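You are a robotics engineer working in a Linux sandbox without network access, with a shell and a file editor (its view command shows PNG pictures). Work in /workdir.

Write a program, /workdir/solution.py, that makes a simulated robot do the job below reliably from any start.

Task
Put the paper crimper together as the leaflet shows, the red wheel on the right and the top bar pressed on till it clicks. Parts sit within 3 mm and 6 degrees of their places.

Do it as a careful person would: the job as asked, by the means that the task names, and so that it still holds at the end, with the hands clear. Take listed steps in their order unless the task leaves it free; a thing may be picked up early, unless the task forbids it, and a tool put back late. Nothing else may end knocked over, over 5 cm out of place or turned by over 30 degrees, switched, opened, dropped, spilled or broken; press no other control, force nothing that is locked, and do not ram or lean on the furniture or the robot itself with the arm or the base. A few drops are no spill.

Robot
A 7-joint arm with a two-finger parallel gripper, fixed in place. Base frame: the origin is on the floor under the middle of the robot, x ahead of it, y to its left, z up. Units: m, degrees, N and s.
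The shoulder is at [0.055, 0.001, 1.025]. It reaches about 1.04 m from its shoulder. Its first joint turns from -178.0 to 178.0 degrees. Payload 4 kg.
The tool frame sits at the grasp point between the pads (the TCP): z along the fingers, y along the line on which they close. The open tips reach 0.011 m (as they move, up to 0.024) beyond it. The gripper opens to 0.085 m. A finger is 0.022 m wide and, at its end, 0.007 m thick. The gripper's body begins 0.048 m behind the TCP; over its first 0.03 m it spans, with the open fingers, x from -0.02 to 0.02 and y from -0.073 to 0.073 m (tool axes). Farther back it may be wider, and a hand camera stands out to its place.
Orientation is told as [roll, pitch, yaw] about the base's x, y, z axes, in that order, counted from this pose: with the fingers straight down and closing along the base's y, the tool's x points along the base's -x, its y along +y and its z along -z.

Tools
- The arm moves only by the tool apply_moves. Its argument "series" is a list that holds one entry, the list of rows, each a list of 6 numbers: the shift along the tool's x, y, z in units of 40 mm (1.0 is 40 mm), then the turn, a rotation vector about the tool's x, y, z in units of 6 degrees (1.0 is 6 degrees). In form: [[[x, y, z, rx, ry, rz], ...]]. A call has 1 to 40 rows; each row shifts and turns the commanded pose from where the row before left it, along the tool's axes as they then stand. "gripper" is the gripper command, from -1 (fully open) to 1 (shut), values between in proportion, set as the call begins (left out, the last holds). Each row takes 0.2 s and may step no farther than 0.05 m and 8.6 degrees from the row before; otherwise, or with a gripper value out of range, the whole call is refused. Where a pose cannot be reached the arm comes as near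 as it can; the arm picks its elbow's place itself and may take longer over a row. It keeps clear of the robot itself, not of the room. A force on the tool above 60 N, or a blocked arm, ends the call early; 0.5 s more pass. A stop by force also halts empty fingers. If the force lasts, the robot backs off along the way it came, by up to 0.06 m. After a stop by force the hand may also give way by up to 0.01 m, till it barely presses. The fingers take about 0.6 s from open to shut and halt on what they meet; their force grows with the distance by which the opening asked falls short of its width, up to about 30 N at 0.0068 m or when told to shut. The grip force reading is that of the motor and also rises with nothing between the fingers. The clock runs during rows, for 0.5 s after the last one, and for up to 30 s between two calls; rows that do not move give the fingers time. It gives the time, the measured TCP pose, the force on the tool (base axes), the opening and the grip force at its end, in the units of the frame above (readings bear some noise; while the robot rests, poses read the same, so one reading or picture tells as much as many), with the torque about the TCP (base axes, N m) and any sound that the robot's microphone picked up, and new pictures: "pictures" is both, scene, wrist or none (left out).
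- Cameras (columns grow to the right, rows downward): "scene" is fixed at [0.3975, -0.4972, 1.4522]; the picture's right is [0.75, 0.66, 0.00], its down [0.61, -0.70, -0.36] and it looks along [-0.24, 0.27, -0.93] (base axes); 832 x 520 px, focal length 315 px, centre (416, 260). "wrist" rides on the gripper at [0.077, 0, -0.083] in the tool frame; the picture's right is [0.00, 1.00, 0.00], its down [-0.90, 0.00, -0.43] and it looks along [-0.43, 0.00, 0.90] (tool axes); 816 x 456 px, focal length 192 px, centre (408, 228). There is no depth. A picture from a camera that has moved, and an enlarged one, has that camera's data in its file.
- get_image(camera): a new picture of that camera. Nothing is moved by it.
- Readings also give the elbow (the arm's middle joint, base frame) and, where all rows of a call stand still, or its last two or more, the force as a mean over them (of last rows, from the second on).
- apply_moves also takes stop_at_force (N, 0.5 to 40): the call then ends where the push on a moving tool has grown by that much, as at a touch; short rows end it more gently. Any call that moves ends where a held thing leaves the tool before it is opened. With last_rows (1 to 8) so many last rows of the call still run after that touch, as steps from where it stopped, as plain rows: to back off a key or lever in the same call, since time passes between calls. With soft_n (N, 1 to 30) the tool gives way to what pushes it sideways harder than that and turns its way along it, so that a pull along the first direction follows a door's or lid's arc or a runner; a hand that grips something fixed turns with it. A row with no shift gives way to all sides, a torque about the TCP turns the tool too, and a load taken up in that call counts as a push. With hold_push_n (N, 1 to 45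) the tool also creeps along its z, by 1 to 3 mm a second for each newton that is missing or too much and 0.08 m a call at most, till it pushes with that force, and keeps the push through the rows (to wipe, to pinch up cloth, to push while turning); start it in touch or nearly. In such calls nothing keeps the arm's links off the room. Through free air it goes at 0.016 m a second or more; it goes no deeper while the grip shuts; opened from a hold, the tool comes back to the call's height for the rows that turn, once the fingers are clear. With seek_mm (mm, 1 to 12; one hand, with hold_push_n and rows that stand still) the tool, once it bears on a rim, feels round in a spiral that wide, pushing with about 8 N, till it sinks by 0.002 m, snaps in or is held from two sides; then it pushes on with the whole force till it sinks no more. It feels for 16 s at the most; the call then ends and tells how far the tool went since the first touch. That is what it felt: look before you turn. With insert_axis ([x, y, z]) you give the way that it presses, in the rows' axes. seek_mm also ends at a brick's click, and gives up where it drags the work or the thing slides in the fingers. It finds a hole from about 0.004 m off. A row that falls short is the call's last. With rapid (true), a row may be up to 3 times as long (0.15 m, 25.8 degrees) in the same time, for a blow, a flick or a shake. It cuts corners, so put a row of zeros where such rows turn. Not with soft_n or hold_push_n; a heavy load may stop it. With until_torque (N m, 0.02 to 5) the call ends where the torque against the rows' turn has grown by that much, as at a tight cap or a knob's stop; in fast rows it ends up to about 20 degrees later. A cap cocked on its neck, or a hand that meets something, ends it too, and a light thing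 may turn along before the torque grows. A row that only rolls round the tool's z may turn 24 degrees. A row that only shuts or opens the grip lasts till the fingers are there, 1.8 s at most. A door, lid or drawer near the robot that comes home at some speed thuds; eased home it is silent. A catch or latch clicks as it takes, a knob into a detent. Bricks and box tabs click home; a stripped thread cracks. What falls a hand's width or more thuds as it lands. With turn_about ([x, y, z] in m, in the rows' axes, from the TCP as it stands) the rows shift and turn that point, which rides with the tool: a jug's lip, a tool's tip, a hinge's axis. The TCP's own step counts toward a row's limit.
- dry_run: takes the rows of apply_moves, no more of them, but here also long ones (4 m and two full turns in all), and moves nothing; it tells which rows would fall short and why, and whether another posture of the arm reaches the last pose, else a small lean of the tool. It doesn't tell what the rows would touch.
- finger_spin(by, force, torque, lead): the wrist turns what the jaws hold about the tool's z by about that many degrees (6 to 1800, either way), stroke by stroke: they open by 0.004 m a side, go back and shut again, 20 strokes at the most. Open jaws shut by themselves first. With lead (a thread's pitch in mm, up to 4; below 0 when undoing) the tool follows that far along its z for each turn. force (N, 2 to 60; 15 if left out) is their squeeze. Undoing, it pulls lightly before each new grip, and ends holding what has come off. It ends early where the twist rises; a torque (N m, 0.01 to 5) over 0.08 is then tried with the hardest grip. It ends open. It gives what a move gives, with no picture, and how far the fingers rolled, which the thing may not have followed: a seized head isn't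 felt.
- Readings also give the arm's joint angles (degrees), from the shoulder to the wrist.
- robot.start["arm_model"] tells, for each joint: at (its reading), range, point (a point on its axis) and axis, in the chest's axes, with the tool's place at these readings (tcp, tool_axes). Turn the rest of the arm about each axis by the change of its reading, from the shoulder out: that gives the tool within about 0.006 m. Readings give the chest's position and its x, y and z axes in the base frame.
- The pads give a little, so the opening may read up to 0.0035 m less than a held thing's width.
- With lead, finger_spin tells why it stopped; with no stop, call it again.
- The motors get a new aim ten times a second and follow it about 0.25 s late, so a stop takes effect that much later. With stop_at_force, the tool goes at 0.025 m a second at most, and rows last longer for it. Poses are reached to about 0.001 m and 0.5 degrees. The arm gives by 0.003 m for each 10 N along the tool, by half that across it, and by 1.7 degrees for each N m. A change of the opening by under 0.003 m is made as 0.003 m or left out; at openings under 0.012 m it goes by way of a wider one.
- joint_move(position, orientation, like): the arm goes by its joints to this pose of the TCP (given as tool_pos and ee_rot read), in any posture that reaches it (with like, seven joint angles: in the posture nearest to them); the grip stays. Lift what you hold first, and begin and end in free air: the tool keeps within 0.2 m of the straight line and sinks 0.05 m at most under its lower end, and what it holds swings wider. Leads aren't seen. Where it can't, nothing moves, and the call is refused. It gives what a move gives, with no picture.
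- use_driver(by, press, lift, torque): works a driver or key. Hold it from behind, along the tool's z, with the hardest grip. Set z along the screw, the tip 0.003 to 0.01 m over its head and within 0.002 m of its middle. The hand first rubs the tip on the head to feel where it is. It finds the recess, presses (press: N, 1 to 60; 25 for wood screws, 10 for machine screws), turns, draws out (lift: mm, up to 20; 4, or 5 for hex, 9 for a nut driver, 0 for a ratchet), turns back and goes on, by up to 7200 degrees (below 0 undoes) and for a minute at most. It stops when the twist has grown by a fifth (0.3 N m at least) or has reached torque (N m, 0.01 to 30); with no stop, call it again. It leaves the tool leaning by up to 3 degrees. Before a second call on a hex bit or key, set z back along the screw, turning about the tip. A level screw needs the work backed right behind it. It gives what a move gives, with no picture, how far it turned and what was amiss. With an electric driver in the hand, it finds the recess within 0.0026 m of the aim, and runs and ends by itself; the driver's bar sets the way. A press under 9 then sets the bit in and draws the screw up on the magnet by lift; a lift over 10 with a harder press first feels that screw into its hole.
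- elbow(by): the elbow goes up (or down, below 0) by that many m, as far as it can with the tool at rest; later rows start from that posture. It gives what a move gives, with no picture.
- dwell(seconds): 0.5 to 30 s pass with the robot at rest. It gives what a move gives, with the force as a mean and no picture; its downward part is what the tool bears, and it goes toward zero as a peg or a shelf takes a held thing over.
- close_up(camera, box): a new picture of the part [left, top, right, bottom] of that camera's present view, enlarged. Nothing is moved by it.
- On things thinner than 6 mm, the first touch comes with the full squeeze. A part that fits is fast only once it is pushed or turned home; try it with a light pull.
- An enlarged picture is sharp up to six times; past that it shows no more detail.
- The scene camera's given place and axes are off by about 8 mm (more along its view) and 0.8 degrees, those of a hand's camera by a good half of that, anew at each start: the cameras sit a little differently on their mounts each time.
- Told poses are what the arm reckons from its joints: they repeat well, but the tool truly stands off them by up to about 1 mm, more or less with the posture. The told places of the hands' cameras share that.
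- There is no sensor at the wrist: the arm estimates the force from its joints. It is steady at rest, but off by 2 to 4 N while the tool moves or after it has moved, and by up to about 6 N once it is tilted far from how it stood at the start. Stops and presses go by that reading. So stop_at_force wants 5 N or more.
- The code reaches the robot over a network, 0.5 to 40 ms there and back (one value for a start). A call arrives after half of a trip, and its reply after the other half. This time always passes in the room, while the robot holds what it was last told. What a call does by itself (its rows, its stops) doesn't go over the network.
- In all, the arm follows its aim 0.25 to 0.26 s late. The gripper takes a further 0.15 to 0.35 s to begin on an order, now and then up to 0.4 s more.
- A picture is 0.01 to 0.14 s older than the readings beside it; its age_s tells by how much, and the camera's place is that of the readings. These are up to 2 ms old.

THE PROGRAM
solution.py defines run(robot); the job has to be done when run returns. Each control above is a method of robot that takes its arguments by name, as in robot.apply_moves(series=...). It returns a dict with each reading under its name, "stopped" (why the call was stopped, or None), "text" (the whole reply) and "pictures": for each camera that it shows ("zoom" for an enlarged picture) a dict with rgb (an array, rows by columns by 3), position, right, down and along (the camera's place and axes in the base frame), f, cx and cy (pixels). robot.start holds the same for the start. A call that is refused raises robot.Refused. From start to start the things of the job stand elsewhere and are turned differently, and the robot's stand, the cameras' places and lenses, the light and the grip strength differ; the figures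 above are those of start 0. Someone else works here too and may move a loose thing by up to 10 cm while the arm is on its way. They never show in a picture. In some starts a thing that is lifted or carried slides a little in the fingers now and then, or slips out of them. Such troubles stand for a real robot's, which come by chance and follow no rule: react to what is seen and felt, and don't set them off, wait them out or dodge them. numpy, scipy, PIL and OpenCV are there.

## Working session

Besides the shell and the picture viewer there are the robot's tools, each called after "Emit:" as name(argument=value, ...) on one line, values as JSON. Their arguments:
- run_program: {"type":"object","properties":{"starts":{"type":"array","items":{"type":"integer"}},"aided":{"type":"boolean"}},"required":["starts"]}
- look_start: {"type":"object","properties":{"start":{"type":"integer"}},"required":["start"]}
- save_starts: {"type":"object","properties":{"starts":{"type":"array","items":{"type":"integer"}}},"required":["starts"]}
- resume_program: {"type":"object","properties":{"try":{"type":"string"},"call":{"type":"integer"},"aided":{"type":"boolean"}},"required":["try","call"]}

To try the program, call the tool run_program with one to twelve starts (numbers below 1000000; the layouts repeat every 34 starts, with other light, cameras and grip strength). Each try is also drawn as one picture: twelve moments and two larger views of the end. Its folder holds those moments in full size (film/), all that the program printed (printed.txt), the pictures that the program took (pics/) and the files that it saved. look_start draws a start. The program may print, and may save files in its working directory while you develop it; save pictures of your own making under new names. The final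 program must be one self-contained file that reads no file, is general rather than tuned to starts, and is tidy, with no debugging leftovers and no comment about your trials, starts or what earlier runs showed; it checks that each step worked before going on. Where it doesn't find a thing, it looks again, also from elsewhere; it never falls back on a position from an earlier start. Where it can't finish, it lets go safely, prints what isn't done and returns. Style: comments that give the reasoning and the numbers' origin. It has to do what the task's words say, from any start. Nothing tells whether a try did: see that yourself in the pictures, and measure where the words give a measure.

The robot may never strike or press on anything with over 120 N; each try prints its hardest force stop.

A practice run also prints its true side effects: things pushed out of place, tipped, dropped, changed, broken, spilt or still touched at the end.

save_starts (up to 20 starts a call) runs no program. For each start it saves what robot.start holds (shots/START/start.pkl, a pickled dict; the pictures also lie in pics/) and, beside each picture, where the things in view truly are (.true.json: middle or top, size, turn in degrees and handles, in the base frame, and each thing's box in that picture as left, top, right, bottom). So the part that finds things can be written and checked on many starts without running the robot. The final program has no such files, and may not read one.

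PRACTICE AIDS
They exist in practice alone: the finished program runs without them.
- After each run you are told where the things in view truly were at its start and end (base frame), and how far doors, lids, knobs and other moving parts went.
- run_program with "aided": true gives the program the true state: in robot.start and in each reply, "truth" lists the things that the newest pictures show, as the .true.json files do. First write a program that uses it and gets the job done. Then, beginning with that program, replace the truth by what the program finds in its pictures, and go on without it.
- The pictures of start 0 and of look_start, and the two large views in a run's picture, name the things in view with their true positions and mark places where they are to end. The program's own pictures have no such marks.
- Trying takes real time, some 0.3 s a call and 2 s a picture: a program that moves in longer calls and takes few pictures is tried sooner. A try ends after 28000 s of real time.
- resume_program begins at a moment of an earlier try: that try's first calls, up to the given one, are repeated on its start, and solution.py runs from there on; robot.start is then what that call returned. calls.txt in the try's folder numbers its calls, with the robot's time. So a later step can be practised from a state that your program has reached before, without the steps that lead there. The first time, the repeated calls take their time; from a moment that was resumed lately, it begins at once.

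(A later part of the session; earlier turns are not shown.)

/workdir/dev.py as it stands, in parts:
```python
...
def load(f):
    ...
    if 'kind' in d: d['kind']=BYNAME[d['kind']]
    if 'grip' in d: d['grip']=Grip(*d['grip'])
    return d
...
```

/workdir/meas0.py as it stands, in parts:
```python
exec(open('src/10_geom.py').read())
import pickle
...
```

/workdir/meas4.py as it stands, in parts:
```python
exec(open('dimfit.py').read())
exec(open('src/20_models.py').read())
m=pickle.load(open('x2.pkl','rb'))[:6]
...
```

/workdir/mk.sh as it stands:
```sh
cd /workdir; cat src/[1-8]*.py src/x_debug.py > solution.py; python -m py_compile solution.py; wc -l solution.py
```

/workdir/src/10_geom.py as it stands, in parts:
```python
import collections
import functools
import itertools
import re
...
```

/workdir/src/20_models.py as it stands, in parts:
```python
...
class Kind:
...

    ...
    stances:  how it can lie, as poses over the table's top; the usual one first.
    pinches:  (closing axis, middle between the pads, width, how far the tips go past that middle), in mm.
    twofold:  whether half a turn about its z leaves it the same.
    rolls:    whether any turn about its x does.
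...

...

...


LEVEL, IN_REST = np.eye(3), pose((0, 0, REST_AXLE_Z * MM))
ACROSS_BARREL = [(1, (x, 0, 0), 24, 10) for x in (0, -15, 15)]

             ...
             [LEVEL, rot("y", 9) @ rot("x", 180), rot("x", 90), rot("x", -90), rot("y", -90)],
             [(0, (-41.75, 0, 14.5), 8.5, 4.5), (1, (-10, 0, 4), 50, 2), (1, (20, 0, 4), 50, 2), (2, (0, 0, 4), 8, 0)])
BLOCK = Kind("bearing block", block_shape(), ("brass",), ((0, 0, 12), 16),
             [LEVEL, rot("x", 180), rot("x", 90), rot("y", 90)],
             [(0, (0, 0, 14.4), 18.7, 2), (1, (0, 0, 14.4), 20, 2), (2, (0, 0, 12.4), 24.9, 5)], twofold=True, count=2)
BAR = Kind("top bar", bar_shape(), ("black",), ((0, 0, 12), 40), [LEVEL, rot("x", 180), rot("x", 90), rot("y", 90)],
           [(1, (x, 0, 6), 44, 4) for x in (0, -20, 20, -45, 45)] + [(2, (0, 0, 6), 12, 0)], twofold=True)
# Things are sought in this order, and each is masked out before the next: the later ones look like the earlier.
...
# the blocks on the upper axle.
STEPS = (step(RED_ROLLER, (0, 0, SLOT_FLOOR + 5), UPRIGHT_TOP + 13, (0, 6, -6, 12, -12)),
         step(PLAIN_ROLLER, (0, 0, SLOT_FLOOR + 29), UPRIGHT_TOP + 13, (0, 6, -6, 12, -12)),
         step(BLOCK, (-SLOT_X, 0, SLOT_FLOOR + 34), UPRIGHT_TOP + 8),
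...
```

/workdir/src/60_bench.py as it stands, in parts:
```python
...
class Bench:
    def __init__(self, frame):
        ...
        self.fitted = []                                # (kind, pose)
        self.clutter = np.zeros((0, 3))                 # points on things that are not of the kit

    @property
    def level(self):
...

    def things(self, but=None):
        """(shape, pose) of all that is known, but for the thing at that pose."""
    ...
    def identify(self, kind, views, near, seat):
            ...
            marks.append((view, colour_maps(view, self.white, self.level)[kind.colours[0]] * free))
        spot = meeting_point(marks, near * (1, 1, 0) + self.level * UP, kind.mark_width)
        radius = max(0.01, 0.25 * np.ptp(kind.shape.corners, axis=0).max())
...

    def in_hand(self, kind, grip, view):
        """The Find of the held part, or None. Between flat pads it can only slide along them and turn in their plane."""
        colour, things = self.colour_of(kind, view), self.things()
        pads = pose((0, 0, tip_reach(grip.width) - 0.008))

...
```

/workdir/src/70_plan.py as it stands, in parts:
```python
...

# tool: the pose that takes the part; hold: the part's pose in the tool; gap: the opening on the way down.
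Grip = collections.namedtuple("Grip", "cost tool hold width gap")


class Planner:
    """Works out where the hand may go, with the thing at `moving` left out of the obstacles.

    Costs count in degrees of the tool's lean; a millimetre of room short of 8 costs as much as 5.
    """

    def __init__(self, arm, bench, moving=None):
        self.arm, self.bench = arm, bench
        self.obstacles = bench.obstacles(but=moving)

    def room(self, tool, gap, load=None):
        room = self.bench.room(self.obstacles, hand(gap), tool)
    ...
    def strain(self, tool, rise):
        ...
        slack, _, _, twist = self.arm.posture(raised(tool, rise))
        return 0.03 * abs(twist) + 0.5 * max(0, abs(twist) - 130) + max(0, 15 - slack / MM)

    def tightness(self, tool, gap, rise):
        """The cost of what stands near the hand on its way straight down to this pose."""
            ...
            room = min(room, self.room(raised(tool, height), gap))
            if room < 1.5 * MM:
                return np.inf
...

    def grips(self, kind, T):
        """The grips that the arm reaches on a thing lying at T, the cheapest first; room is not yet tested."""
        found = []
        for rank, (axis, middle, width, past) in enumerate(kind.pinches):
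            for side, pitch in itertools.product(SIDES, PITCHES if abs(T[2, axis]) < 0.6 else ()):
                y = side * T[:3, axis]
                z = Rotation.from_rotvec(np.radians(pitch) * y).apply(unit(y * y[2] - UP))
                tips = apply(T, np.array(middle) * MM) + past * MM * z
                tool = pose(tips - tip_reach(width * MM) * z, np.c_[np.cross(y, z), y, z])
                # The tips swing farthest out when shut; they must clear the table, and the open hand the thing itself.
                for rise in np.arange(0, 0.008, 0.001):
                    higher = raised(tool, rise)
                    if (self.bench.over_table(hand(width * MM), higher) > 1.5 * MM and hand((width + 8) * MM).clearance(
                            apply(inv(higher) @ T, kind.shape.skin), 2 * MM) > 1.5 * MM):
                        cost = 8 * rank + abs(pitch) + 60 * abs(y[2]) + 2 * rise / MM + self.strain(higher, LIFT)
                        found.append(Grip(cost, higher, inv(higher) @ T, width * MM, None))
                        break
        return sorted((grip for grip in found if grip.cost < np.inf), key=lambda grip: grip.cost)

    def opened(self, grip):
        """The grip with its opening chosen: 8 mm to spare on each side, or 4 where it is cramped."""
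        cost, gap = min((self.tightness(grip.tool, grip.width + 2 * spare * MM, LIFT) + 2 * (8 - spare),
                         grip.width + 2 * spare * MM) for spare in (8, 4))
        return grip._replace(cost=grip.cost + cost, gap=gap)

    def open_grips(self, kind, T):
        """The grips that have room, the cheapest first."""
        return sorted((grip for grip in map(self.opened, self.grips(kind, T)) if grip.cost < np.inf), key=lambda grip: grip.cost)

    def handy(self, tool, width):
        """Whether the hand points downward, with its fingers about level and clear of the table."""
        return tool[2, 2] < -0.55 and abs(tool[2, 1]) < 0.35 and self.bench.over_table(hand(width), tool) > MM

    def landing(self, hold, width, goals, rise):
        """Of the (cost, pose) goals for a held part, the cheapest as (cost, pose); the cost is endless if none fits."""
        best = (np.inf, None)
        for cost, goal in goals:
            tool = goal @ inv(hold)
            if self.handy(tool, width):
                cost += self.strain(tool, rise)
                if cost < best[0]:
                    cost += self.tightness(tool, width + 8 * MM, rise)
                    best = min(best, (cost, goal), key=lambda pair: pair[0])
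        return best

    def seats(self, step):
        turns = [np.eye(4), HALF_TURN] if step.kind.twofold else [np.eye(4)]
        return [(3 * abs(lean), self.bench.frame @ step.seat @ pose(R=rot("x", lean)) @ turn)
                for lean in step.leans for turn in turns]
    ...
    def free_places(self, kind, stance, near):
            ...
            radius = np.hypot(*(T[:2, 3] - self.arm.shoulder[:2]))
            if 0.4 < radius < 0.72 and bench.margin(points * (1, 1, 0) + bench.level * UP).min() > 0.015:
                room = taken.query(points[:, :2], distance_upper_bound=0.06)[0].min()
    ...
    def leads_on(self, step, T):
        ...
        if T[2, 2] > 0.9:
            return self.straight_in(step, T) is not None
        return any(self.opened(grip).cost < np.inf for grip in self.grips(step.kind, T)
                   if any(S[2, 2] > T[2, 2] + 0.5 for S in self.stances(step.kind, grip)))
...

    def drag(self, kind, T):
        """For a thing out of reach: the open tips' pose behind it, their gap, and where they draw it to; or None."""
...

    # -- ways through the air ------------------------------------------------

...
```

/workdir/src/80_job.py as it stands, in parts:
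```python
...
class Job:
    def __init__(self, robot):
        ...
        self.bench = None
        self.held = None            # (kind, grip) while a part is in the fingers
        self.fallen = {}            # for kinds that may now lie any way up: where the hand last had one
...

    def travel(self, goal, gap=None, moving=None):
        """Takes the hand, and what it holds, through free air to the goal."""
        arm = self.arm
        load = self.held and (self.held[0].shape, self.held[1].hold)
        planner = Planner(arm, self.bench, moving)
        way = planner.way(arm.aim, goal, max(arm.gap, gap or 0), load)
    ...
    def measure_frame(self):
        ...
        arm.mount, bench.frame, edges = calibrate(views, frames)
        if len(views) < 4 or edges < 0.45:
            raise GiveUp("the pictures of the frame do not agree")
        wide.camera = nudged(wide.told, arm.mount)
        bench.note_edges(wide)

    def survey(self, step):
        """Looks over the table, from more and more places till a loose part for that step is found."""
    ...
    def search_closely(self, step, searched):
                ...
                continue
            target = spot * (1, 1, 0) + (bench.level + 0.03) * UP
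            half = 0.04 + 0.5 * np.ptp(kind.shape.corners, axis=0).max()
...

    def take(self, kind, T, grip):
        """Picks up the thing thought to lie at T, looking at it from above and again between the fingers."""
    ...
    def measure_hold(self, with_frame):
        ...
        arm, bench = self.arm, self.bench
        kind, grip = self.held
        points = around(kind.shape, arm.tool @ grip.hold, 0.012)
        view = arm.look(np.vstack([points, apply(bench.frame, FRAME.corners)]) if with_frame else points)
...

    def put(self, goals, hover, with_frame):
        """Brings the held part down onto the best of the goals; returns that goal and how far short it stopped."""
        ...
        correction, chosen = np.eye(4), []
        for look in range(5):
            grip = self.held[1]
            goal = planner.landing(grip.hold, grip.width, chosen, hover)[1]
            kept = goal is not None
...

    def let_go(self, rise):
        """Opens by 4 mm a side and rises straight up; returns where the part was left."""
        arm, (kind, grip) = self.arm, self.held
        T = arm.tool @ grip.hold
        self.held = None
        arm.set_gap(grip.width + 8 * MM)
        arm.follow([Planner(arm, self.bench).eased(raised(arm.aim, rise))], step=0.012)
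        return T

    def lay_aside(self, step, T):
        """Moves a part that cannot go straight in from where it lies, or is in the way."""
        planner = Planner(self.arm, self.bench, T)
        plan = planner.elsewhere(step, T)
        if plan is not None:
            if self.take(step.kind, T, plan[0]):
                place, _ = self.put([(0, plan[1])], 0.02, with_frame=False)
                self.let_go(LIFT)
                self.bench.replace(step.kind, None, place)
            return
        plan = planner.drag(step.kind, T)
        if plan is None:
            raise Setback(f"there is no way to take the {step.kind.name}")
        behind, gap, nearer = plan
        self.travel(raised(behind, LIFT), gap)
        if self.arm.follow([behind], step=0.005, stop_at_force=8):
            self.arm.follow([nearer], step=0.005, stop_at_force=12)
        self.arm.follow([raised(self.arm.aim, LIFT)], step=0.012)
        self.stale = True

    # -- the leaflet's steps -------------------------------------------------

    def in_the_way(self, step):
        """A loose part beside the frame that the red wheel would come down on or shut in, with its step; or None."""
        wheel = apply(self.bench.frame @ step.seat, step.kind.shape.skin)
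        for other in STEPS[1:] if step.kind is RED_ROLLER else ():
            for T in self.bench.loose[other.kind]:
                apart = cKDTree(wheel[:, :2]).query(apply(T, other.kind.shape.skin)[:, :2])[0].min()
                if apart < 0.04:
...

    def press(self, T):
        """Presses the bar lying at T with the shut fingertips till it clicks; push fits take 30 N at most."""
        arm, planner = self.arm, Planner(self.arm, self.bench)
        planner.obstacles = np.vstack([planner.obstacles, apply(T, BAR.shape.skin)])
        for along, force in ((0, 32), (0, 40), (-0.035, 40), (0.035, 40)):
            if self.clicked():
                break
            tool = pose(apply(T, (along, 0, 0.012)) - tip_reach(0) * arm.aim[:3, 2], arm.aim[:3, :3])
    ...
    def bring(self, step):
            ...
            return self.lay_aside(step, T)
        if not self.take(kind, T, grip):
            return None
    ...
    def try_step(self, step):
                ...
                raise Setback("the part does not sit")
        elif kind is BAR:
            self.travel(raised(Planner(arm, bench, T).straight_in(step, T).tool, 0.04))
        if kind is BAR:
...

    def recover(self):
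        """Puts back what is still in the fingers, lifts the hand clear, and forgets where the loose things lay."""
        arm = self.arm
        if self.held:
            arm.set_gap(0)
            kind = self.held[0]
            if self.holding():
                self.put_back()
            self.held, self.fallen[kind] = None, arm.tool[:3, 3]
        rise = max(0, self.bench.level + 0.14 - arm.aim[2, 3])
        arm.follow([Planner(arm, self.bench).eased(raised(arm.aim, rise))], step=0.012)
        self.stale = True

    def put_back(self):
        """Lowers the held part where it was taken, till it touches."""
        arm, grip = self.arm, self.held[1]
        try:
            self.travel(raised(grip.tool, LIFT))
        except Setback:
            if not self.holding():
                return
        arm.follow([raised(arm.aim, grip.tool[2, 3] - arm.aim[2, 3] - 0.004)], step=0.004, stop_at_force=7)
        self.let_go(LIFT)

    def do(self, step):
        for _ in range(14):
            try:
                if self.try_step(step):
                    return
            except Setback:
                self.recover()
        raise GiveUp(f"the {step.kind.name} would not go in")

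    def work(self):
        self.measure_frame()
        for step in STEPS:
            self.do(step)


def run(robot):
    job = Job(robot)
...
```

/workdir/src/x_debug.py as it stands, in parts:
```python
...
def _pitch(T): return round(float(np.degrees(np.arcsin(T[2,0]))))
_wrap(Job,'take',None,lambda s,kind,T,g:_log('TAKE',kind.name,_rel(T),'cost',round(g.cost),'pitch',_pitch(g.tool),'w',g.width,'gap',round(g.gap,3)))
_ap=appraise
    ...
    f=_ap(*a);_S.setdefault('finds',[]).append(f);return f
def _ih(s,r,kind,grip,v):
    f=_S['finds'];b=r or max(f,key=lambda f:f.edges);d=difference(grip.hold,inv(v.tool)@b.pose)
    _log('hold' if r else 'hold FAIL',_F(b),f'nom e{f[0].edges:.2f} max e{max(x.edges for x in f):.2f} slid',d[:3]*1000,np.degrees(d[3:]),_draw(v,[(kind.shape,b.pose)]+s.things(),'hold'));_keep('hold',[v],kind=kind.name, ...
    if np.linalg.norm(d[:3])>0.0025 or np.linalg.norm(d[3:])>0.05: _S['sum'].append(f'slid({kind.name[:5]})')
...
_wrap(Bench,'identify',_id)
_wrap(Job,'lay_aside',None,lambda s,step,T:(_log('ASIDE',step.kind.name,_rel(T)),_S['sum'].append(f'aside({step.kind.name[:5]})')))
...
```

```bash
cd /workdir; export OMP_NUM_THREADS=1; python - <<'E'
p='src/20_models.py';s=open(p).read()
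s=s.replace('''    pinches:  (closing axis, middle between the pads, width, how far the tips go past that middle), in mm.
''','''    pinches:  (cost, closing axis, middle between the pads, width, how far the tips go past that middle), in mm.
''')
s=s.replace('''ACROSS_BARREL = [(1, (x, 0, 0), 24, 10) for x in (0, -15, 15)]''','''ACROSS_BARREL = [(0.6 * abs(x), 1, (x, 0, 0), 24, 10) for x in (0, -15, 15, -28, 28)]''')
s=s.replace('''             [(0, (-41.75, 0, 14.5), 8.5, 4.5), (1, (-10, 0, 4), 50, 2), (1, (20, 0, 4), 50, 2), (2, (0, 0, 4), 8, 0)])''',
'''             [(0, 0, (-41.75, 0, 14.5), 8.5, 4.5), (8, 1, (-10, 0, 4), 50, 2), (16, 1, (20, 0, 4), 50, 2), (24, 2, (0, 0, 4), 8, 0)])''')
s=s.replace('''             [(0, (0, 0, 14.4), 18.7, 2), (1, (0, 0, 14.4), 20, 2), (2, (0, 0, 12.4), 24.9, 5)], twofold=True, count=2)''',
'''             [(4 * abs(y), 0, (0, y, 14.4), 18.7, 2 - abs(y) / 3) for y in (0, -6, 6)]
             + [(8, 1, (0, 0, 14.4), 20, 2), (30, 1, (0, 0, 18), 20, 1), (16, 2, (0, 0, 12.4), 24.9, 5)], twofold=True, count=2)''')
s=s.replace('''           [(1, (x, 0, 6), 44, 4) for x in (0, -20, 20, -45, 45)] + [(2, (0, 0, 6), 12, 0)], twofold=True)''',
'''           [(0.6 * abs(x), 1, (x, 0, 6), 44, 4) for x in (0, -20, 20, -45, 45)] + [(10, 2, (0, 0, 6), 12, 0)], twofold=True)''')
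s=s.replace('''STEPS = (step(RED_ROLLER, (0, 0, SLOT_FLOOR + 5), UPRIGHT_TOP + 13, (0, 6, -6, 12, -12)),
         step(PLAIN_ROLLER, (0, 0, SLOT_FLOOR + 29), UPRIGHT_TOP + 13, (0, 6, -6, 12, -12)),''','''STEPS = (step(RED_ROLLER, (0, 0, SLOT_FLOOR + 5), UPRIGHT_TOP + 13, range(-36, 37, 6)),
         step(PLAIN_ROLLER, (0, 0, SLOT_FLOOR + 29), UPRIGHT_TOP + 13, range(-36, 37, 6)),''')
open(p,'w').write(s)

p='src/70_plan.py';s=open(p).read()
a=s.index('# tool: the pose that takes');b=s.index('    def room(self, tool')
s=s[:a]+'''# tool: the pose that takes the part; hold: the part's pose in the tool; gap: the opening on the way down.
Grip = collections.namedtuple("Grip", "cost kind tool hold width gap")


class Planner:
    """Works out where the hand may go, with the thing at `moving` left out of the obstacles.

    Costs count in degrees of the tool's lean; a millimetre of room short of 8 costs as much as 5.
    """

    def __init__(self, arm, bench, moving=None):
        self.arm, self.bench = arm, bench
        self.obstacles = bench.obstacles(but=moving)

'''+s[b:]
s=s.replace('''        return 0.03 * abs(twist) + 0.5 * max(0, abs(twist) - 130) + max(0, 15 - slack / MM)''',
'''        return 0.03 * abs(twist) + 0.5 * max(0, abs(twist) - 130) + max(0, 15 - slack / MM) + 60 * abs(tool[2, 1])''')
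a=s.index('    def grips(self');b=s.index('    def open_grips')
s=s[:a]+'''    def grips(self, kind, T):
        """The grips that the arm reaches on a thing lying at T, the cheapest first; room is not yet tested."""
        found = []
        for (cost, axis, middle, width, past), side, roll in itertools.product(
                kind.pinches, SIDES, (0, 12, -12, 24, -24) if kind.rolls else (0,)):
            y = side * T[:3, :3] @ rot("x", roll)[:, axis]
            for pitch in PITCHES if abs(y[2]) < 0.6 else ():
                z = Rotation.from_rotvec(np.radians(pitch) * y).apply(unit(y * y[2] - UP))
                tips = apply(T, np.array(middle) * MM) + past * MM * z
                tool = pose(tips - tip_reach(width * MM) * z, np.c_[np.cross(y, z), y, z])
                # The tips swing farthest out when shut, and must clear the table then.
                rise = max(0, 1.5 * MM - self.bench.over_table(hand(width * MM), tool))
                tool = raised(tool, rise)
                # A grip that has failed before is tried again only when there is no other.
                tried = sum(distance(tool, other) < 0.008 and angle_between(tool, other) < 8 for other in self.bench.failed_grips)
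                if rise < 0.008:
                    found.append(Grip(cost + abs(pitch) + 2 * rise / MM + 40 * tried + self.strain(tool, LIFT),
                                      kind, tool, inv(tool) @ T, width * MM, None))
        return sorted((grip for grip in found if grip.cost < np.inf), key=lambda grip: grip.cost)

    def opened(self, grip):
        """The grip with its opening chosen: 8 mm to spare on each side, or less where it is cramped."""
        T, shape = grip.tool @ grip.hold, grip.kind.shape
        best = (np.inf, 0.0)
        for spare in (8, 5, 3):
            gap, cost = grip.width + 2 * spare * MM, 3 * (8 - spare)
            if cost < best[0] and all(hand(gap).clearance(apply(inv(raised(grip.tool, height)) @ T, shape.skin), 2 * MM)
                                      > 1.5 * MM for height in (0, 0.007, 0.014, 0.021)):
                best = min(best, (cost + self.tightness(grip.tool, gap, LIFT), gap))
        # It is better to take a thing from the side where the uprights do not hide it.
        in_frame = inv(self.bench.frame)
        hidden = FRAME.hides(apply(in_frame @ T, shape.skin[::10]), (in_frame @ self.arm.camera_at(grip.tool))[:3, 3]).mean()
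        return grip._replace(cost=grip.cost + best[0] + 25 * hidden, gap=best[1])

'''+s[b:]
s=s.replace('''        return [(3 * abs(lean), self.bench.frame''','''        return [(0 if step.kind.rolls else 2 * abs(lean), self.bench.frame''')
s=s.replace('''        best = (np.inf, None)
        for cost, goal in goals:
            tool = goal @ inv(hold)
            if self.handy(tool, width):
                cost += self.strain(tool, rise)
                if cost < best[0]:
                    cost += self.tightness(tool, width + 8 * MM, rise)
                    best = min(best, (cost, goal), key=lambda pair: pair[0])
        return best''','''        best = (np.inf, None)
        goals = [(cost + self.strain(goal @ inv(hold), rise), goal) for cost, goal in goals if self.handy(goal @ inv(hold), width)]
        for cost, goal in sorted(goals, key=lambda pair: pair[0]):
            if cost < best[0]:
                cost += self.tightness(goal @ inv(hold), width + 8 * MM, rise)
                best = min(best, (cost, goal), key=lambda pair: pair[0])
        return best''')
open(p,'w').write(s)
p='src/60_bench.py';s=open(p).read()
s=s.replace('''        self.clutter = np.zeros((0, 3))                 # points on things that are not of the kit
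''','''        self.clutter = np.zeros((0, 3))                 # points on things that are not of the kit
        self.failed_grips = []                          # tool poses
''')
open(p,'w').write(s)
E
python t13.py 0 1 2 3 4 5 > /tmp/a & python t13.py 6 7 8 9 10 11 >/tmp/b; wait; cat /tmp/a /tmp/b
```

```text
0 c5 p0 r12 | c13 p-0 r12 | c16 p0 r12 | c63 p0 r4 s3 | c29 p0 r12 | c3 p0 r12 5s
1 ASIDE top b c42 p0 r3 s3 | c5 p0 r12 | c11 p0 r12 | c17 p0 r12 | c39 p-0 r4 | c26 p0 r12 | c4 p0 r12 3s
2 c5 p-0 r12 | c13 p0 r8 | c16 p0 r12 | c16 p0 r12 | c28 p0 r12 | c10 p0 r7 1s
3 c3 p0 r12 | c11 p0 r12 | c17 p0 r11 | ASIDE beari c41 p10 r7 | c67 p30 r7 | c28 p0 r12 | c41 p30 r12 8s
4 c4 p0 r12 | c12 p-0 r12 | c14 p0 r12 | c39 p0 r4 | c26 p0 r12 | c5 p0 r12 2s
5 c12 p0 r12 | c24 p0 r12 | c43 p10 r6 s5 | ASIDE beari c12 p-0 r11 | c26 p10 r12 | c26 p-0 r12 | c27 p10 r12 5s
6 ASIDE top b c2 p0 r12 | c5 p0 r12 | c13 p0 r12 | c16 p0 r10 | c80 p20 r4 | c29 p0 r12 | c5 p0 r12 10s
7 c4 p0 r12 | c12 p0 r12 | c15 p-0 r12 | c33 p0 r7 | c28 p-0 r12 | c4 p0 r12 2s
8 ASIDE top b c13 p-0 r12 | c5 p-0 r12 | c12 p-0 r12 | c14 p0 r12 | c17 p0 r12 | ASIDE feed  c16 p-0 r12 | c32 p0 r12 | c4 p0 r12 3s
9 ASIDE top b c12 p0 r12 | c11 p0 r12 | c19 p0 r12 | c20 p0 r12 | c42 p10 r7 | c27 p0 r12 | c12 p0 r12 2s
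10 c27 p0 r7 s5 | - | c17 p0 r12 | c38 p10 r10 | ASIDE feed  c16 p-0 r12 | c29 p0 r12 | c4 p-0 r12 3s
11 c5 p0 r12 | c26 p0 r8 | c16 p0 r12 | c28 p0 r5 | c44 p0 r12 | c4 p0 r12 2s
```

```bash
cd /workdir; export OMP_NUM_THREADS=1; python - <<'E'
p='src/70_plan.py';s=open(p).read()
a=s.index('    def drag(self');b=s.index('    # -- ways through the air')
s=s[:a]+'''    # -- pushing what cannot be gripped ---------------------------------------

    def slides(self, kind, T):
        """(gain, direction, length) of straight slides that bring a thing into the open or into reach, the best first."""
        bench, points = self.bench, apply(T, kind.shape.skin[::5])
        tall = cKDTree(self.obstacles[self.obstacles[:, 2] > points[:, 2].min() + 0.003, :2])

        def ease(by):
            margin = bench.margin((points + by) * (1, 1, 0) + bench.level * UP).min()
            radius = np.hypot(*(points.mean(0) + by - self.arm.shoulder)[:2])
            return min(tall.query((points + by)[:, :2])[0].min(), margin, 0.04) - 2 * max(0, radius - 0.7), margin

        slides, (at_first, margin) = [], ease(np.zeros(3))
        room = min(bench.room(self.obstacles, kind.shape, raised(T, 0.002)), 0.004)
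        for bearing in range(0, 360, 15):
            d, best = rot("z", bearing)[:, 0], (0.008, 0.0)
            for length in np.arange(0.01, 0.141, 0.01):
                now, inside = ease(d * length)
                if inside < min(margin, 0.03) or bench.room(self.obstacles, kind.shape, shifted(T, d * length + 0.002 * UP)) < room - MM:
                    break
                best = max(best, (now - at_first - 0.15 * length, length))
            if best[1]:
                slides.append((best[0], d, best[1]))
        return sorted(slides, key=lambda slide: -slide[0])

    def push(self, kind, T):
        """The fingertips' pose behind a thing, their gap, and the pose that they push it to; or None."""
        points = apply(T, kind.shape.skin)
        middle, low = points.mean(0), points[:, 2].min()
        best = (np.inf, None)
        for (gain, d, length), turn, pitch, height in itertools.product(
                self.slides(kind, T), (0, 180, 90, -90), (0, 20, -20, 35, -35), (0.003, 0.0105)):
            # Side by side, the two tips keep a long thing from swinging round.
            gap = 0.0 if turn % 180 else np.clip(0.5 * np.ptp(points @ np.cross(UP, d)) - 0.014, 0, 0.06)
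            R = tool_axes(heading(d) + turn, pitch)
            tool = pose(middle - tip_reach(gap) * R[:, 2], R)
            tool = raised(tool, low + height - apply(tool, hand(gap).corners)[:, 2].min())
            cost = abs(pitch) + 1000 * (height - gain)
            if cost >= best[0] or low + height > middle[2] + 0.002:
                continue
            while hand(gap).clearance(apply(inv(tool), points), 0.004) < 0.004:
                tool = shifted(tool, -0.002 * d)
            cost += self.strain(tool, LIFT)
            for ahead in (0, length + 0.004, length / 2):
                cost += self.tightness(shifted(tool, ahead * d), gap, LIFT) / 2 if cost < best[0] else 0
            if cost < best[0]:
                best = (cost, (tool, gap, shifted(tool, (length + 0.004) * d)))
        return best[1]

'''+s[b:]
open(p,'w').write(s)
p='t13.py';s=open(p).read()
s=s.replace("plan=p.drag(step.kind,T)","plan=p.push(step.kind,T)").replace("DRAG","PUSH")
open(p,'w').write(s)
E
cat > t14.py <<'E'
exec(open('t13.py').read().split("if __name__")[0])
rng=np.random.default_rng(int(sys.argv[1]));ki=int(sys.argv[2]);N=int(sys.argv[3])
res=collections.Counter()
for n in range(N):
    s=int(rng.choice([0,1,2,3,4,5,6,7,8,9,11]));j=mkjob(s);b=j.bench
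    step=STEPS[ki];kind=step.kind
    for st in STEPS[:ki]:
        b.loose[st.kind]=b.loose[st.kind][1:];b.fitted.append((st.kind,b.frame@st.seat))
    T0=b.loose[kind][0];b.replace(kind,T0,None)
    while True:
        S=[S for S in kind.stances if S is not IN_REST];si=rng.integers(len(S));S=S[si]
        c=T0[:3,3]*(1,1,0)+b.level*UP if rng.random()<0.5 else b.frame[:3,3]
        T=pose(c+np.r_[rng.uniform(-.11,.11,2),0],rot('z',rng.uniform(0,360)))@S
        q=apply(inv(b.frame)@T,kind.shape.skin)
        if kind is BLOCK and np.all((abs(q[:,0])<70)&(q[:,1]<.044)&(q[:,1]>-.082)&(abs(q[:,0])<.07)): T=raised(T,0.0082)
        pts=apply(T,kind.shape.skin)
        if b.margin(pts*(1,1,0)+b.level*UP).min()>0.002 and all(sh.clearance(apply(inv(U),pts),0.003)>0.0001 for sh,U in b.things()) and kind.shape.clearance(apply(inv(T),b.obstacles()),.003)>0: break
    b.replace(kind,None,T);o=[];t0=time.time();first=rel(b,T)
    for _ in range(6):
        p=Planner(j.arm,b,T)
        if p.straight_in(step,T): o.append('in');break
        plan=p.elsewhere(step,T)
        if plan: o.append('aside');U=plan[1]
        else:
            plan=p.push(kind,T)
            if not plan: o.append('FAIL');break
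            o.append('push');d=(plan[2]-plan[0])[:3,3];U=shifted(T,d-0.004*unit(d))
        b.replace(kind,T,U);T=U
    res[(int(si),' '.join(o))]+=1
    if o[-1]!='in' or time.time()-t0>40: print(s,si,first,o,rel(b,T),f'{time.time()-t0:.0f}s',flush=True)
print(kind.name,sorted(res.items()))
E
python t14.py 0 2 50 > /tmp/a & python t14.py 0 4 40 >/tmp/b; wait; cat /tmp/a /tmp/b
```

```text
6 2 [7.0 -66.9 18.2|90.0 0.0 -145.0] ['FAIL'] [7.0 -66.9 18.2|90.0 0.0 -145.0] 4s
6 3 [27.4 -39.0 17.6|-127.5 90.0 0.0] ['FAIL'] [27.4 -39.0 17.6|-127.5 90.0 0.0] 2s
5 0 [-80.1 41.1 0.0|0.0 0.0 161.7] ['FAIL'] [-80.1 41.1 0.0|0.0 0.0 161.7] 3s
2 0 [70.4 54.0 0.0|0.0 0.0 -168.7] ['FAIL'] [70.4 54.0 0.0|0.0 0.0 -168.7] 2s
3 0 [15.0 28.3 8.2|0.0 0.0 -37.6] ['FAIL'] [15.0 28.3 8.2|0.0 0.0 -37.6] 1s
6 2 [-81.7 -22.8 10.0|90.0 0.0 173.0] ['FAIL'] [-81.7 -22.8 10.0|90.0 0.0 173.0] 3s
bearing block [((0, 'FAIL'), 3), ((0, 'in'), 7), ((1, 'aside aside aside in'), 4), ((1, 'aside aside in'), 4), ((1, 'aside in'), 3), ((1, 'push aside aside in'), 1), ((2, 'FAIL'), 2), ((2, 'aside aside in'), 5), ((2, 'aside in'), 5), ((2, 'in'), 4), ((3, 'FAIL'), 1), ((3, 'aside aside in'), 8), ((3, 'aside in'), 2), ((3, 'push push aside aside in'), 1)]
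9 4 [-132.9 -21.9 46.0|57.1 -90.0 0.0] ['push', 'FAIL'] [-112.9 -21.8 46.0|57.1 -90.0 0.0] 18s
8 3 [317.5 26.9 25.0|-90.0 0.0 152.9] ['FAIL'] [317.5 26.9 25.0|-90.0 0.0 152.9] 12s
5 2 [-116.4 -13.1 25.0|90.0 0.0 -31.6] ['FAIL'] [-116.4 -13.1 25.0|90.0 0.0 -31.6] 4s
3 4 [-59.3 -98.6 46.0|145.6 -90.0 0.0] ['push', 'FAIL'] [1.4 -133.6 46.0|145.6 -90.0 0.0] 17s
4 4 [219.8 -127.6 46.0|-73.1 -90.0 0.0] ['FAIL'] [219.8 -127.6 46.0|-73.1 -90.0 0.0] 6s
2 4 [-107.6 -35.2 46.0|-93.9 -90.0 0.0] ['push', 'FAIL'] [-107.8 -135.2 46.0|-93.9 -90.0 0.0] 12s
5 4 [132.5 -40.2 46.0|138.2 -90.0 0.0] ['push', 'FAIL'] [106.6 -55.2 46.0|138.2 -90.0 0.0] 26s
2 2 [252.4 -33.0 25.0|90.0 0.0 30.2] ['push', 'FAIL'] [302.4 -33.1 25.0|90.0 0.0 30.2] 19s
7 4 [-121.3 -20.8 46.0|-165.5 -90.0 0.0] ['FAIL'] [-121.3 -20.8 46.0|-165.5 -90.0 0.0] 9s
9 4 [229.7 -35.0 46.0|105.2 -90.0 0.0] ['push', 'FAIL'] [245.3 -93.0 46.0|105.2 -90.0 0.0] 17s
2 2 [147.0 -123.8 25.0|90.0 0.0 115.1] ['FAIL'] [147.0 -123.8 25.0|90.0 0.0 115.1] 5s
7 3 [158.2 -87.2 25.0|-90.0 0.0 -145.0] ['push', 'FAIL'] [196.9 -97.6 25.0|-90.0 0.0 -145.0] 18s
6 1 [321.1 -120.9 15.1|180.0 9.0 -60.0] ['aside', 'aside', 'aside', 'aside', 'aside', 'aside'] [300.0 -120.0 15.1|180.0 9.0 120.0] 13s
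3 1 [144.6 -68.2 15.1|180.0 9.0 50.0] ['aside', 'aside', 'aside', 'aside', 'aside', 'aside'] [125.0 -120.0 15.1|180.0 9.0 -120.0] 17s
4 3 [176.7 -131.8 25.0|-90.0 0.0 -103.9] ['push', 'FAIL'] [171.5 -112.5 25.0|-90.0 0.0 -103.9] 4s
11 4 [113.1 -89.5 46.0|-103.3 -90.0 0.0] ['push', 'FAIL'] [133.1 -124.1 46.0|-103.3 -90.0 0.0] 13s
7 3 [-109.1 -42.7 25.0|-90.0 0.0 -57.0] ['push', 'FAIL'] [-109.1 -112.7 25.0|-90.0 0.0 -57.0] 11s
2 4 [-27.0 -105.7 46.0|-108.3 -90.0 0.0] ['push', 'FAIL'] [108.1 -142.2 46.0|-108.3 -90.0 0.0] 22s
7 2 [142.0 -119.5 25.0|90.0 -0.0 -104.5] ['FAIL'] [142.0 -119.5 25.0|90.0 -0.0 -104.5] 4s
9 2 [371.7 -81.8 25.0|90.0 0.0 -152.2] ['push', 'FAIL'] [371.8 -151.8 25.0|90.0 0.0 -152.2] 19s
5 1 [84.3 -130.7 15.1|180.0 9.0 59.7] ['aside', 'aside', 'aside', 'aside', 'aside', 'aside'] [75.0 -140.0 15.1|180.0 9.0 0.0] 10s
0 2 [-94.0 -34.6 25.0|90.0 0.0 71.3] ['push', 'FAIL'] [-109.0 -8.6 25.0|90.0 0.0 71.3] 12s
11 1 [97.1 -113.3 15.1|-180.0 9.0 -94.0] ['aside', 'aside', 'aside', 'aside', 'aside', 'aside'] [100.0 -160.0 15.1|180.0 9.0 0.0] 18s
8 3 [194.9 -47.8 25.0|-90.0 0.0 -64.5] ['FAIL'] [194.9 -47.8 25.0|-90.0 0.0 -64.5] 5s
1 4 [103.0 -64.3 46.0|-36.5 -90.0 0.0] ['push', 'FAIL'] [117.1 -50.2 46.0|-36.5 -90.0 0.0] 35s
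6 2 [154.8 -135.5 25.0|90.0 0.0 96.5] ['push', 'FAIL'] [154.8 -115.5 25.0|90.0 0.0 96.5] 7s
5 4 [127.2 -169.0 46.0|-24.4 -90.0 0.0] ['push', 'FAIL'] [107.1 -134.4 46.0|-24.4 -90.0 0.0] 11s
1 2 [123.1 -98.3 25.0|90.0 0.0 47.2] ['FAIL'] [123.1 -98.3 25.0|90.0 0.0 47.2] 3s
7 2 [306.9 -138.5 25.0|90.0 0.0 96.7] ['push', 'FAIL'] [278.7 -110.2 25.0|90.0 0.0 96.7] 6s
0 3 [-32.8 -103.4 25.0|-90.0 0.0 144.1] ['push', 'FAIL'] [-71.5 -113.8 25.0|-90.0 0.0 144.1] 9s
3 2 [63.8 -146.9 25.0|90.0 0.0 170.1] ['FAIL'] [63.8 -146.9 25.0|90.0 0.0 170.1] 5s
9 4 [230.8 20.3 46.0|72.2 -90.0 0.0] ['push', 'FAIL'] [130.8 20.3 46.0|72.2 -90.0 0.0] 25s
4 3 [156.4 -153.3 25.0|-90.0 0.0 31.4] ['push', 'FAIL'] [161.6 -134.0 25.0|-90.0 0.0 31.4] 10s
2 2 [-5.8 -140.5 25.0|90.0 0.0 54.9] ['push', 'FAIL'] [100.5 -112.2 25.0|90.0 0.0 54.9] 5s
3 3 [107.7 -80.6 25.0|-90.0 0.0 119.5] ['push', 'FAIL'] [127.0 -85.8 25.0|-90.0 0.0 119.5] 12s
6 3 [136.1 -67.8 25.0|-90.0 0.0 -80.9] ['push', 'FAIL'] [256.1 -67.9 25.0|-90.0 0.0 -80.9] 21s
feed plate [((0, 'aside in'), 3), ((0, 'in'), 1), ((1, 'aside aside aside aside aside aside'), 4), ((2, 'FAIL'), 5), ((2, 'push FAIL'), 6), ((3, 'FAIL'), 2), ((3, 'push FAIL'), 7), ((4, 'FAIL'), 2), ((4, 'push FAIL'), 10)]
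```

```bash
cd /workdir; export OMP_NUM_THREADS=1; python - <<'E'
p='src/70_plan.py';s=open(p).read()
a=s.index('    def push(self');b=s.index('    # -- ways through the air')
s=s[:a]+'''    def toppling(self, kind, T):
        """For a flat thing that stands on edge: the direction that lays it on its underside, if it has room to fall."""
        if kind not in (PLATE, BAR) or abs(T[2, 2]) > 0.3:
            return None
        d, foot = unit(T[:3, 2] * (-1, -1, 0)), self.bench.under(T[:3, 3])
        R = Rotation.from_rotvec(np.pi / 2 * np.cross(UP, d)).as_matrix()
        lying = pose(foot - R @ foot, R) @ T
        free = all(self.bench.room(self.obstacles, kind.shape, shifted(lying, d * skid)) > 0.005
                   and self.bench.margin(self.bench.under(apply(lying, kind.shape.corners) + d * skid)).min() > 0.01
                   for skid in (0, 0.015))
        return d if free else None

    def push(self, kind, T):
        """The fingertips' pose behind a thing, their gap, and the pose that they push it to; or None."""
        points = apply(T, kind.shape.skin)
        middle, d = points.mean(0), self.toppling(kind, T)
        if d is None:
            # Pushed low, a thing slides; the second height clears the frame's base.
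            slides, heights = self.slides(kind, T), [h for h in points[:, 2].min() + (0.003, 0.0105) if h < middle[2] + 0.002]
        else:
            # Its top has to move by 14 mm at most before its weight takes it over.
            slides, heights = [(0, d, 0.024)], [points[:, 2].max() - 0.01]
        leans = [(0, 0)] + [(a * np.cos(b), a * np.sin(b)) for a in (15, 30) for b in np.arange(8) * np.pi / 4]
        best = (np.inf, None)
        for (gain, d, length), lean, turn, height in itertools.product(slides, leans, (0, 180, 90, -90), heights):
            cost = np.hypot(*lean) + 1000 * (height - gain)
            if cost >= best[0]:
                continue
            # Side by side, the two tips keep a long thing from swinging round.
            gap = 0.0 if turn % 180 else np.clip(0.5 * np.ptp(points @ np.cross(UP, d)) - 0.014, 0, 0.06)
            R = tool_axes(heading(d) + turn, *lean)
            tool = pose(middle - tip_reach(gap) * R[:, 2] + d * ((points - middle) @ d).min(), R)
            tool = raised(tool, height - apply(tool, hand(gap).corners)[:, 2].min())
            while hand(gap).clearance(apply(inv(tool), np.vstack([points, points - 0.02 * UP])), 0.003) < 0.003:
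                tool = shifted(tool, -0.002 * d)
            cost += self.strain(tool, LIFT)
            for ahead in (0, length + 0.004, length / 2):
                cost += self.tightness(shifted(tool, ahead * d), gap, LIFT) / 2 if cost < best[0] else 0
            if cost < best[0]:
                best = (cost, (tool, gap, shifted(tool, (length + 0.004) * d)))
        return best[1]

'''+s[b:]
s=s.replace("bench.margin((points + by) * (1, 1, 0) + bench.level * UP)","bench.margin(bench.under(points + by))")
s=s.replace("bench.margin(points * (1, 1, 0) + bench.level * UP)","bench.margin(bench.under(points))")
s=s.replace('''            return self.straight_in(step, T) is not None
        return any(''','''            return self.straight_in(step, T) is not None
        return self.toppling(step.kind, T) is not None or any(''')
open(p,'w').write(s)
p='src/60_bench.py';s=open(p).read()
s=s.replace('''    def things(self, but''','''    def under(self, points):
        """The points on the table's top straight below these."""
        return points * (1, 1, 0) + self.level * UP

    def things(self, but''')
s=s.replace("near * (1, 1, 0) + self.level * UP","self.under(near)")
open(p,'w').write(s)
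p='t14.py';s=open(p).read()
s=s.replace("plan=p.elsewhere(step,T)\n","plan=p.elsewhere(step,T) if p.toppling(kind,T) is None else None\n")
s=s.replace("U=shifted(T,d-0.004*unit(d))","""U=shifted(T,d-0.004*unit(d));d=p.toppling(kind,T)
            if d is not None:
                o[-1]='topple';foot=b.under(T[:3,3]);R=Rotation.from_rotvec(np.pi/2*np.cross(UP,d)).as_matrix();U=pose(foot-R@foot,R)@T""")
open(p,'w').write(s)
E
(python t14.py 0 2 50; python t14.py 0 0 20) > /tmp/a & (python t14.py 0 4 25;python t14.py 0 5 25) >/tmp/b; wait; cat /tmp/a /tmp/b
```

```text
6 2 [7.0 -66.9 18.2|90.0 0.0 -145.0] ['FAIL'] [7.0 -66.9 18.2|90.0 0.0 -145.0] 12s
6 3 [27.4 -39.0 17.6|-127.5 90.0 0.0] ['FAIL'] [27.4 -39.0 17.6|-127.5 90.0 0.0] 3s
5 0 [-80.1 41.1 0.0|0.0 0.0 161.7] ['FAIL'] [-80.1 41.1 0.0|0.0 0.0 161.7] 5s
2 0 [70.4 54.0 0.0|0.0 0.0 -168.7] ['FAIL'] [70.4 54.0 0.0|0.0 0.0 -168.7] 2s
3 0 [15.0 28.3 8.2|0.0 0.0 -37.6] ['FAIL'] [15.0 28.3 8.2|0.0 0.0 -37.6] 1s
6 2 [-81.7 -22.8 10.0|90.0 0.0 173.0] ['FAIL'] [-81.7 -22.8 10.0|90.0 0.0 173.0] 6s
bearing block [((0, 'FAIL'), 3), ((0, 'in'), 7), ((1, 'aside aside aside in'), 4), ((1, 'aside aside in'), 4), ((1, 'aside in'), 3), ((1, 'push aside aside in'), 1), ((2, 'FAIL'), 2), ((2, 'aside aside in'), 5), ((2, 'aside in'), 5), ((2, 'in'), 4), ((3, 'FAIL'), 1), ((3, 'aside aside in'), 8), ((3, 'aside in'), 2), ((3, 'push push aside aside in'), 1)]
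7 0 [-269.5 23.9 16.3|0.0 -4.7 -156.5] ['FAIL'] [-269.5 23.9 16.3|0.0 -4.7 -156.5] 10s
6 0 [-137.6 -27.2 16.3|0.0 -4.7 -175.4] ['FAIL'] [-137.6 -27.2 16.3|0.0 -4.7 -175.4] 24s
red-wheeled roller [((0, 'FAIL'), 2), ((0, 'in'), 17), ((0, 'push in'), 1)]
feed plate [((0, 'aside in'), 2), ((0, 'in'), 1), ((1, 'aside aside topple aside in'), 1), ((1, 'aside aside topple in'), 2), ((2, 'aside topple in'), 5), ((2, 'topple in'), 1), ((3, 'aside topple aside in'), 1), ((3, 'aside topple in'), 1), ((3, 'push aside topple in'), 1), ((3, 'topple in'), 1), ((4, 'aside topple in'), 9)]
top bar [((0, 'in'), 7), ((1, 'aside aside topple in'), 1), ((1, 'aside in'), 1), ((1, 'aside topple in'), 2), ((2, 'aside topple in'), 3), ((2, 'topple in'), 2), ((3, 'aside in'), 2), ((3, 'aside topple in'), 2), ((3, 'in'), 5)]
```

```bash
cd /workdir; export OMP_NUM_THREADS=1; python - <<'E'
p='src/80_job.py';s=open(p).read()
s=s.replace("self.held = None            # (kind, grip) while a part is in the fingers","self.held = None            # the Grip while a part is in the fingers")
s=s.replace('''    def travel(self, goal, gap=None, moving=None):''','''    def travel(self, goal, gap=None):''')
s=s.replace('''        load = self.held and (self.held[0].shape, self.held[1].hold)
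        planner = Planner(arm, self.bench, moving)''','''        load = self.held and (self.held.kind.shape, self.held.hold)
        planner = Planner(arm, self.bench)''')
s=s.replace('''        if len(views) < 4 or edges < 0.45:
            raise GiveUp("the pictures of the frame do not agree")
        wide.camera = nudged(wide.told, arm.mount)
        bench.note_edges(wide)
''','''        if len(views) < 4 or edges < 0.45:
            raise Setback("the pictures of the frame do not agree")
        wide.camera = nudged(wide.told, arm.mount)
        bench.note_edges(wide)
        return True
''')
s=s.replace("target = spot * (1, 1, 0) + (bench.level + 0.03) * UP","target = bench.under(spot) + 0.03 * UP")
a=s.index('    def take(self');b=s.index('    def put(self')
s=s[:a]+'''    def sighted(self, kind, T):
        """Where the thing thought to lie at T is seen now, or None; if it is hidden from here, T is trusted."""
        view = self.arm.look(around(kind.shape, T, 0.015))
        find = self.bench.refind(kind, T, view)
        if find is None and view.share_in_sight(kind.shape, T, self.bench.things(but=T)) < 0.5:
            return T
        return find and find.pose

    def take(self, T, grip):
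        """Picks up the thing thought to lie at T, looking at it from above and again between the fingers."""
        arm, bench, kind = self.arm, self.bench, grip.kind
        self.travel(raised(grip.tool, LIFT), grip.gap)
        now = self.sighted(kind, T)
        if now is None:
            raise Setback("the part is gone")
        tool = now @ inv(grip.hold)
        tool[2, 3] = max(tool[2, 3], grip.tool[2, 3] - MM)
        bench.replace(kind, T, now)
        if Planner(arm, bench, now).tightness(tool, grip.gap, LIFT, least=0.5 * MM) == np.inf:
            return False
        arm.follow([raised(tool, LIFT), raised(tool, 0.03)], step=0.015)
        between = self.sighted(kind, now) if arm.follow([tool], step=0.005, stop_at_force=8) else None
        if between is None or distance(between, now) > max((grip.gap - grip.width) / 2, 0.005):
            bench.failed_grips.append(tool)
            arm.follow([raised(tool, LIFT)], step=0.015)
            raise Setback("the fingers did not come down round the part")
        arm.set_gap(0)
        bench.replace(kind, now, None)
        self.held = grip._replace(tool=tool)
        if not self.holding():
            # Whatever is pinched still lies on the table.
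            bench.failed_grips.append(tool)
            arm.set_gap(grip.gap)
        if not (self.holding() and arm.follow([raised(tool, LIFT)], step=0.012) and self.holding()):
            raise Setback("the part was not lifted")
        return True

    def holding(self):
        """The pads give, so the opening reads up to 3.5 mm under the width."""
        return self.held is not None and -4.5 * MM < self.arm.gap - self.held.width < 2.5 * MM

    def measure_hold(self, with_frame):
        """How the part sits in the fingers; the frame is fitted in the same picture, so their errors cancel."""
        arm, bench, shape = self.arm, self.bench, self.held.kind.shape
        points = around(shape, arm.tool @ self.held.hold, 0.012)
        view = arm.look(np.vstack([points, apply(bench.frame, FRAME.corners)]) if with_frame else points)
        find = bench.in_hand(self.held, view)
        if find is None:
            raise Setback("the part is not in the fingers as it should be")
        self.held = self.held._replace(hold=inv(view.tool) @ find.pose)
        if with_frame:
            others = bench.things()[1:] + [(shape, find.pose)]
            frame, edges = fit_lying([view], FRAME, bench.frame, [1.5, 1, 0.7, 0.5], others, slide=MM, spin=0.2, sink=0.3 * MM)
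            if edges > 0.45:
                return frame @ inv(bench.frame)
        return np.eye(4)

'''+s[b:]
s=s.replace("            grip = self.held[1]\n","            grip = self.held\n")
s=s.replace("        for look in range(5):","        for _ in range(5):")
a=s.index('    def let_go(self');b=s.index("    # -- the leaflet's steps")
s=s[:a]+'''    def let_go(self, rise):
        """Opens by 4 mm a side and rises straight up."""
        arm, grip, self.held = self.arm, self.held, None
        arm.set_gap(grip.width + 8 * MM)
        arm.follow([Planner(arm, self.bench).eased(raised(arm.aim, rise))], step=0.012)

    def lay_aside(self, step, T):
        """Moves a part that cannot go straight in from where it lies, or is in the way."""
        arm, kind, planner = self.arm, step.kind, Planner(self.arm, self.bench, T)
        plan = planner.elsewhere(step, T) if planner.toppling(kind, T) is None else None
        if plan is not None:
            if self.take(T, plan[0]):
                place, _ = self.put([(0, plan[1])], 0.02, with_frame=False)
                self.let_go(LIFT)
                self.bench.replace(kind, None, place)
                self.note_moved(kind, place[:3, 3])
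            return
        plan = planner.push(kind, T)
        if plan is None:
            raise Setback(f"there is no way to take the {kind.name}")
        behind, gap, end = plan
        self.travel(raised(behind, LIFT), gap)
        if self.sighted(kind, T) is None:
            raise Setback("the part is gone")
        if arm.follow([behind], step=0.005, stop_at_force=8):
            arm.follow([end], step=0.005, stop_at_force=12)
        # The tips draw back a little first, so as not to brush the part as they rise.
        back = shifted(arm.aim, 0.003 * unit(behind[:3, 3] - end[:3, 3]))
        arm.follow([back, raised(back, LIFT)], step=0.012)
        self.note_moved(kind, T[:3, 3] + (end - behind)[:3, 3])
        self.stale = True

    def note_moved(self, kind, point):
        if kind in self.fallen:
            self.fallen[kind] = point

'''+s[b:]
s=s.replace("if not self.take(kind, T, grip):","if not self.take(T, grip):")
a=s.index('        elif kind is BAR:');b=s.index("        if kind is BAR:\n            self.press")
s=s[:a]+s[b:]
a=s.index('    def press(self');b=s.index("        for along, force in")
s=s[:a]+'''    def press(self, T):
        """Presses the bar lying at T with the shut fingertips till it clicks; push fits take 30 N at most."""
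        arm, planner = self.arm, Planner(self.arm, self.bench)
        if distance(arm.aim, T) > 0.1:
            # The bar was found on its pins, not just put there.
            self.travel(raised(next((grip.tool for grip in planner.grips(BAR, T)), arm.aim), 0.04))
'''+s[b:]
a=s.index('    def recover(self')
s=s[:a]+'''    def recover(self):
        """Puts back what is still in the fingers, lifts the hand clear, and forgets where the loose things lay."""
        arm = self.arm
        if self.bench is None:
            return
        if self.held:
            kind = self.held.kind
            if arm.command == 1:
                arm.set_gap(0)
            if arm.command == 1 and arm.gap > 3 * MM:
                self.put_back()
            self.held, self.fallen[kind] = None, arm.tool[:3, 3]
        rise = max(0, self.bench.level + 0.14 - arm.aim[2, 3])
        arm.follow([Planner(arm, self.bench).eased(raised(arm.aim, rise))], step=0.012)
        self.stale = True

    def put_back(self):
        """Lowers the held part where it was taken, till it touches."""
        arm, grip = self.arm, self.held
        try:
            self.travel(raised(grip.tool, LIFT))
        except Setback:
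            if not self.holding():
                return
        arm.follow([raised(arm.aim, grip.tool[2, 3] - arm.aim[2, 3] - 0.004)], step=0.004, stop_at_force=7)
        self.held = grip._replace(width=arm.gap + 2 * MM)
        self.let_go(LIFT)

    def persist(self, action, tries):
        """Repeats the action till it says that it is done; an upside-down block takes four goes without any mishap."""
        why = "no try got it in"
        for _ in range(tries):
            try:
                if action():
                    return
            except Setback as setback:
                why = setback
                self.recover()
        raise GiveUp(why)

    def work(self):
        self.persist(self.measure_frame, 2)
        for step in STEPS:
            self.persist(functools.partial(self.try_step, step), 14)


def run(robot):
    job = Job(robot)
    try:
        job.work()
    except (GiveUp, robot.Refused) as why:
        with contextlib.suppress(robot.Refused):
            job.recover()
        left = STEPS[len(job.bench.fitted) if job.bench else 0:]
        print(f"Not finished: {why}. Not fitted: {', '.join(step.kind.name for step in left)}.")
    else:
        print("The crimper is put together, and the top bar has clicked.")
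'''
open(p,'w').write(s)
p='src/10_geom.py';s=open(p).read()
s=s.replace("import collections\n","import collections\nimport contextlib\n");open(p,'w').write(s)
p='src/70_plan.py';s=open(p).read()
s=s.replace("def tightness(self, tool, gap, rise):","def tightness(self, tool, gap, rise, least=1.5 * MM):").replace("            if room < 1.5 * MM:","            if room < least:")
open(p,'w').write(s)
p='src/60_bench.py';s=open(p).read()
s=s.replace('''def in_hand(self, kind, grip, view):''','''def in_hand(self, grip, view):''').replace('''        colour, things = self.colour_of(kind, view), self.things()
        pads''','''        kind = grip.kind
        colour, things = self.colour_of(kind, view), self.things()
        pads''')
open(p,'w').write(s)
p='src/x_debug.py';s=open(p).read()
s=s.replace("lambda s,kind,T,g:_log('TAKE',kind.name,","lambda s,T,g:_log('TAKE',g.kind.name,")
s=s.replace("def _ih(s,r,kind,grip,v):\n    f=","def _ih(s,r,grip,v):\n    kind=grip.kind;f=").replace("grip=tuple(grip))","grip=tuple(grip._replace(kind=kind.name)))")
s=s.replace("print('; '.join(_S['sum']),","print('; '.join(k+(f' x{n}' if n>1 else '') for k,n in collections.Counter(_S['sum']).items()),")
s=s.replace("_wrap(Job,'lay_aside'","""_wrap(Planner,'push',lambda s,r,kind,T:(_log('PUSH',r and (_rel(r[0]),r[1],_rel(r[2]))),_S['sum'].append('push')))
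_wrap(Job,'lay_aside'""")
open(p,'w').write(s)
p='dev.py';s=open(p).read()
s=s.replace("d['grip']=Grip(*d['grip'])","d['grip']=Grip(*d['grip'])._replace(kind=d['kind']) if len(d['grip'])==6 else Grip(d['grip'][0],d['kind'],*d['grip'][1:])")
open(p,'w').write(s)
E
sh mk.sh; python -m pyflakes solution.py 2>/dev/null | head; grep -n "held\[" src/*.py
```

```text
1933 solution.py
```

```bash
cd /workdir; python - <<'E'
p='src/80_job.py';s=open(p).read()
s=s.replace('''        except Setback:
            if not self.holding():
                return
''','''        except Setback:
            if arm.gap < 3 * MM:
                return
''')
open(p,'w').write(s)
E
sh mk.sh
```

```text
1933 solution.py
```

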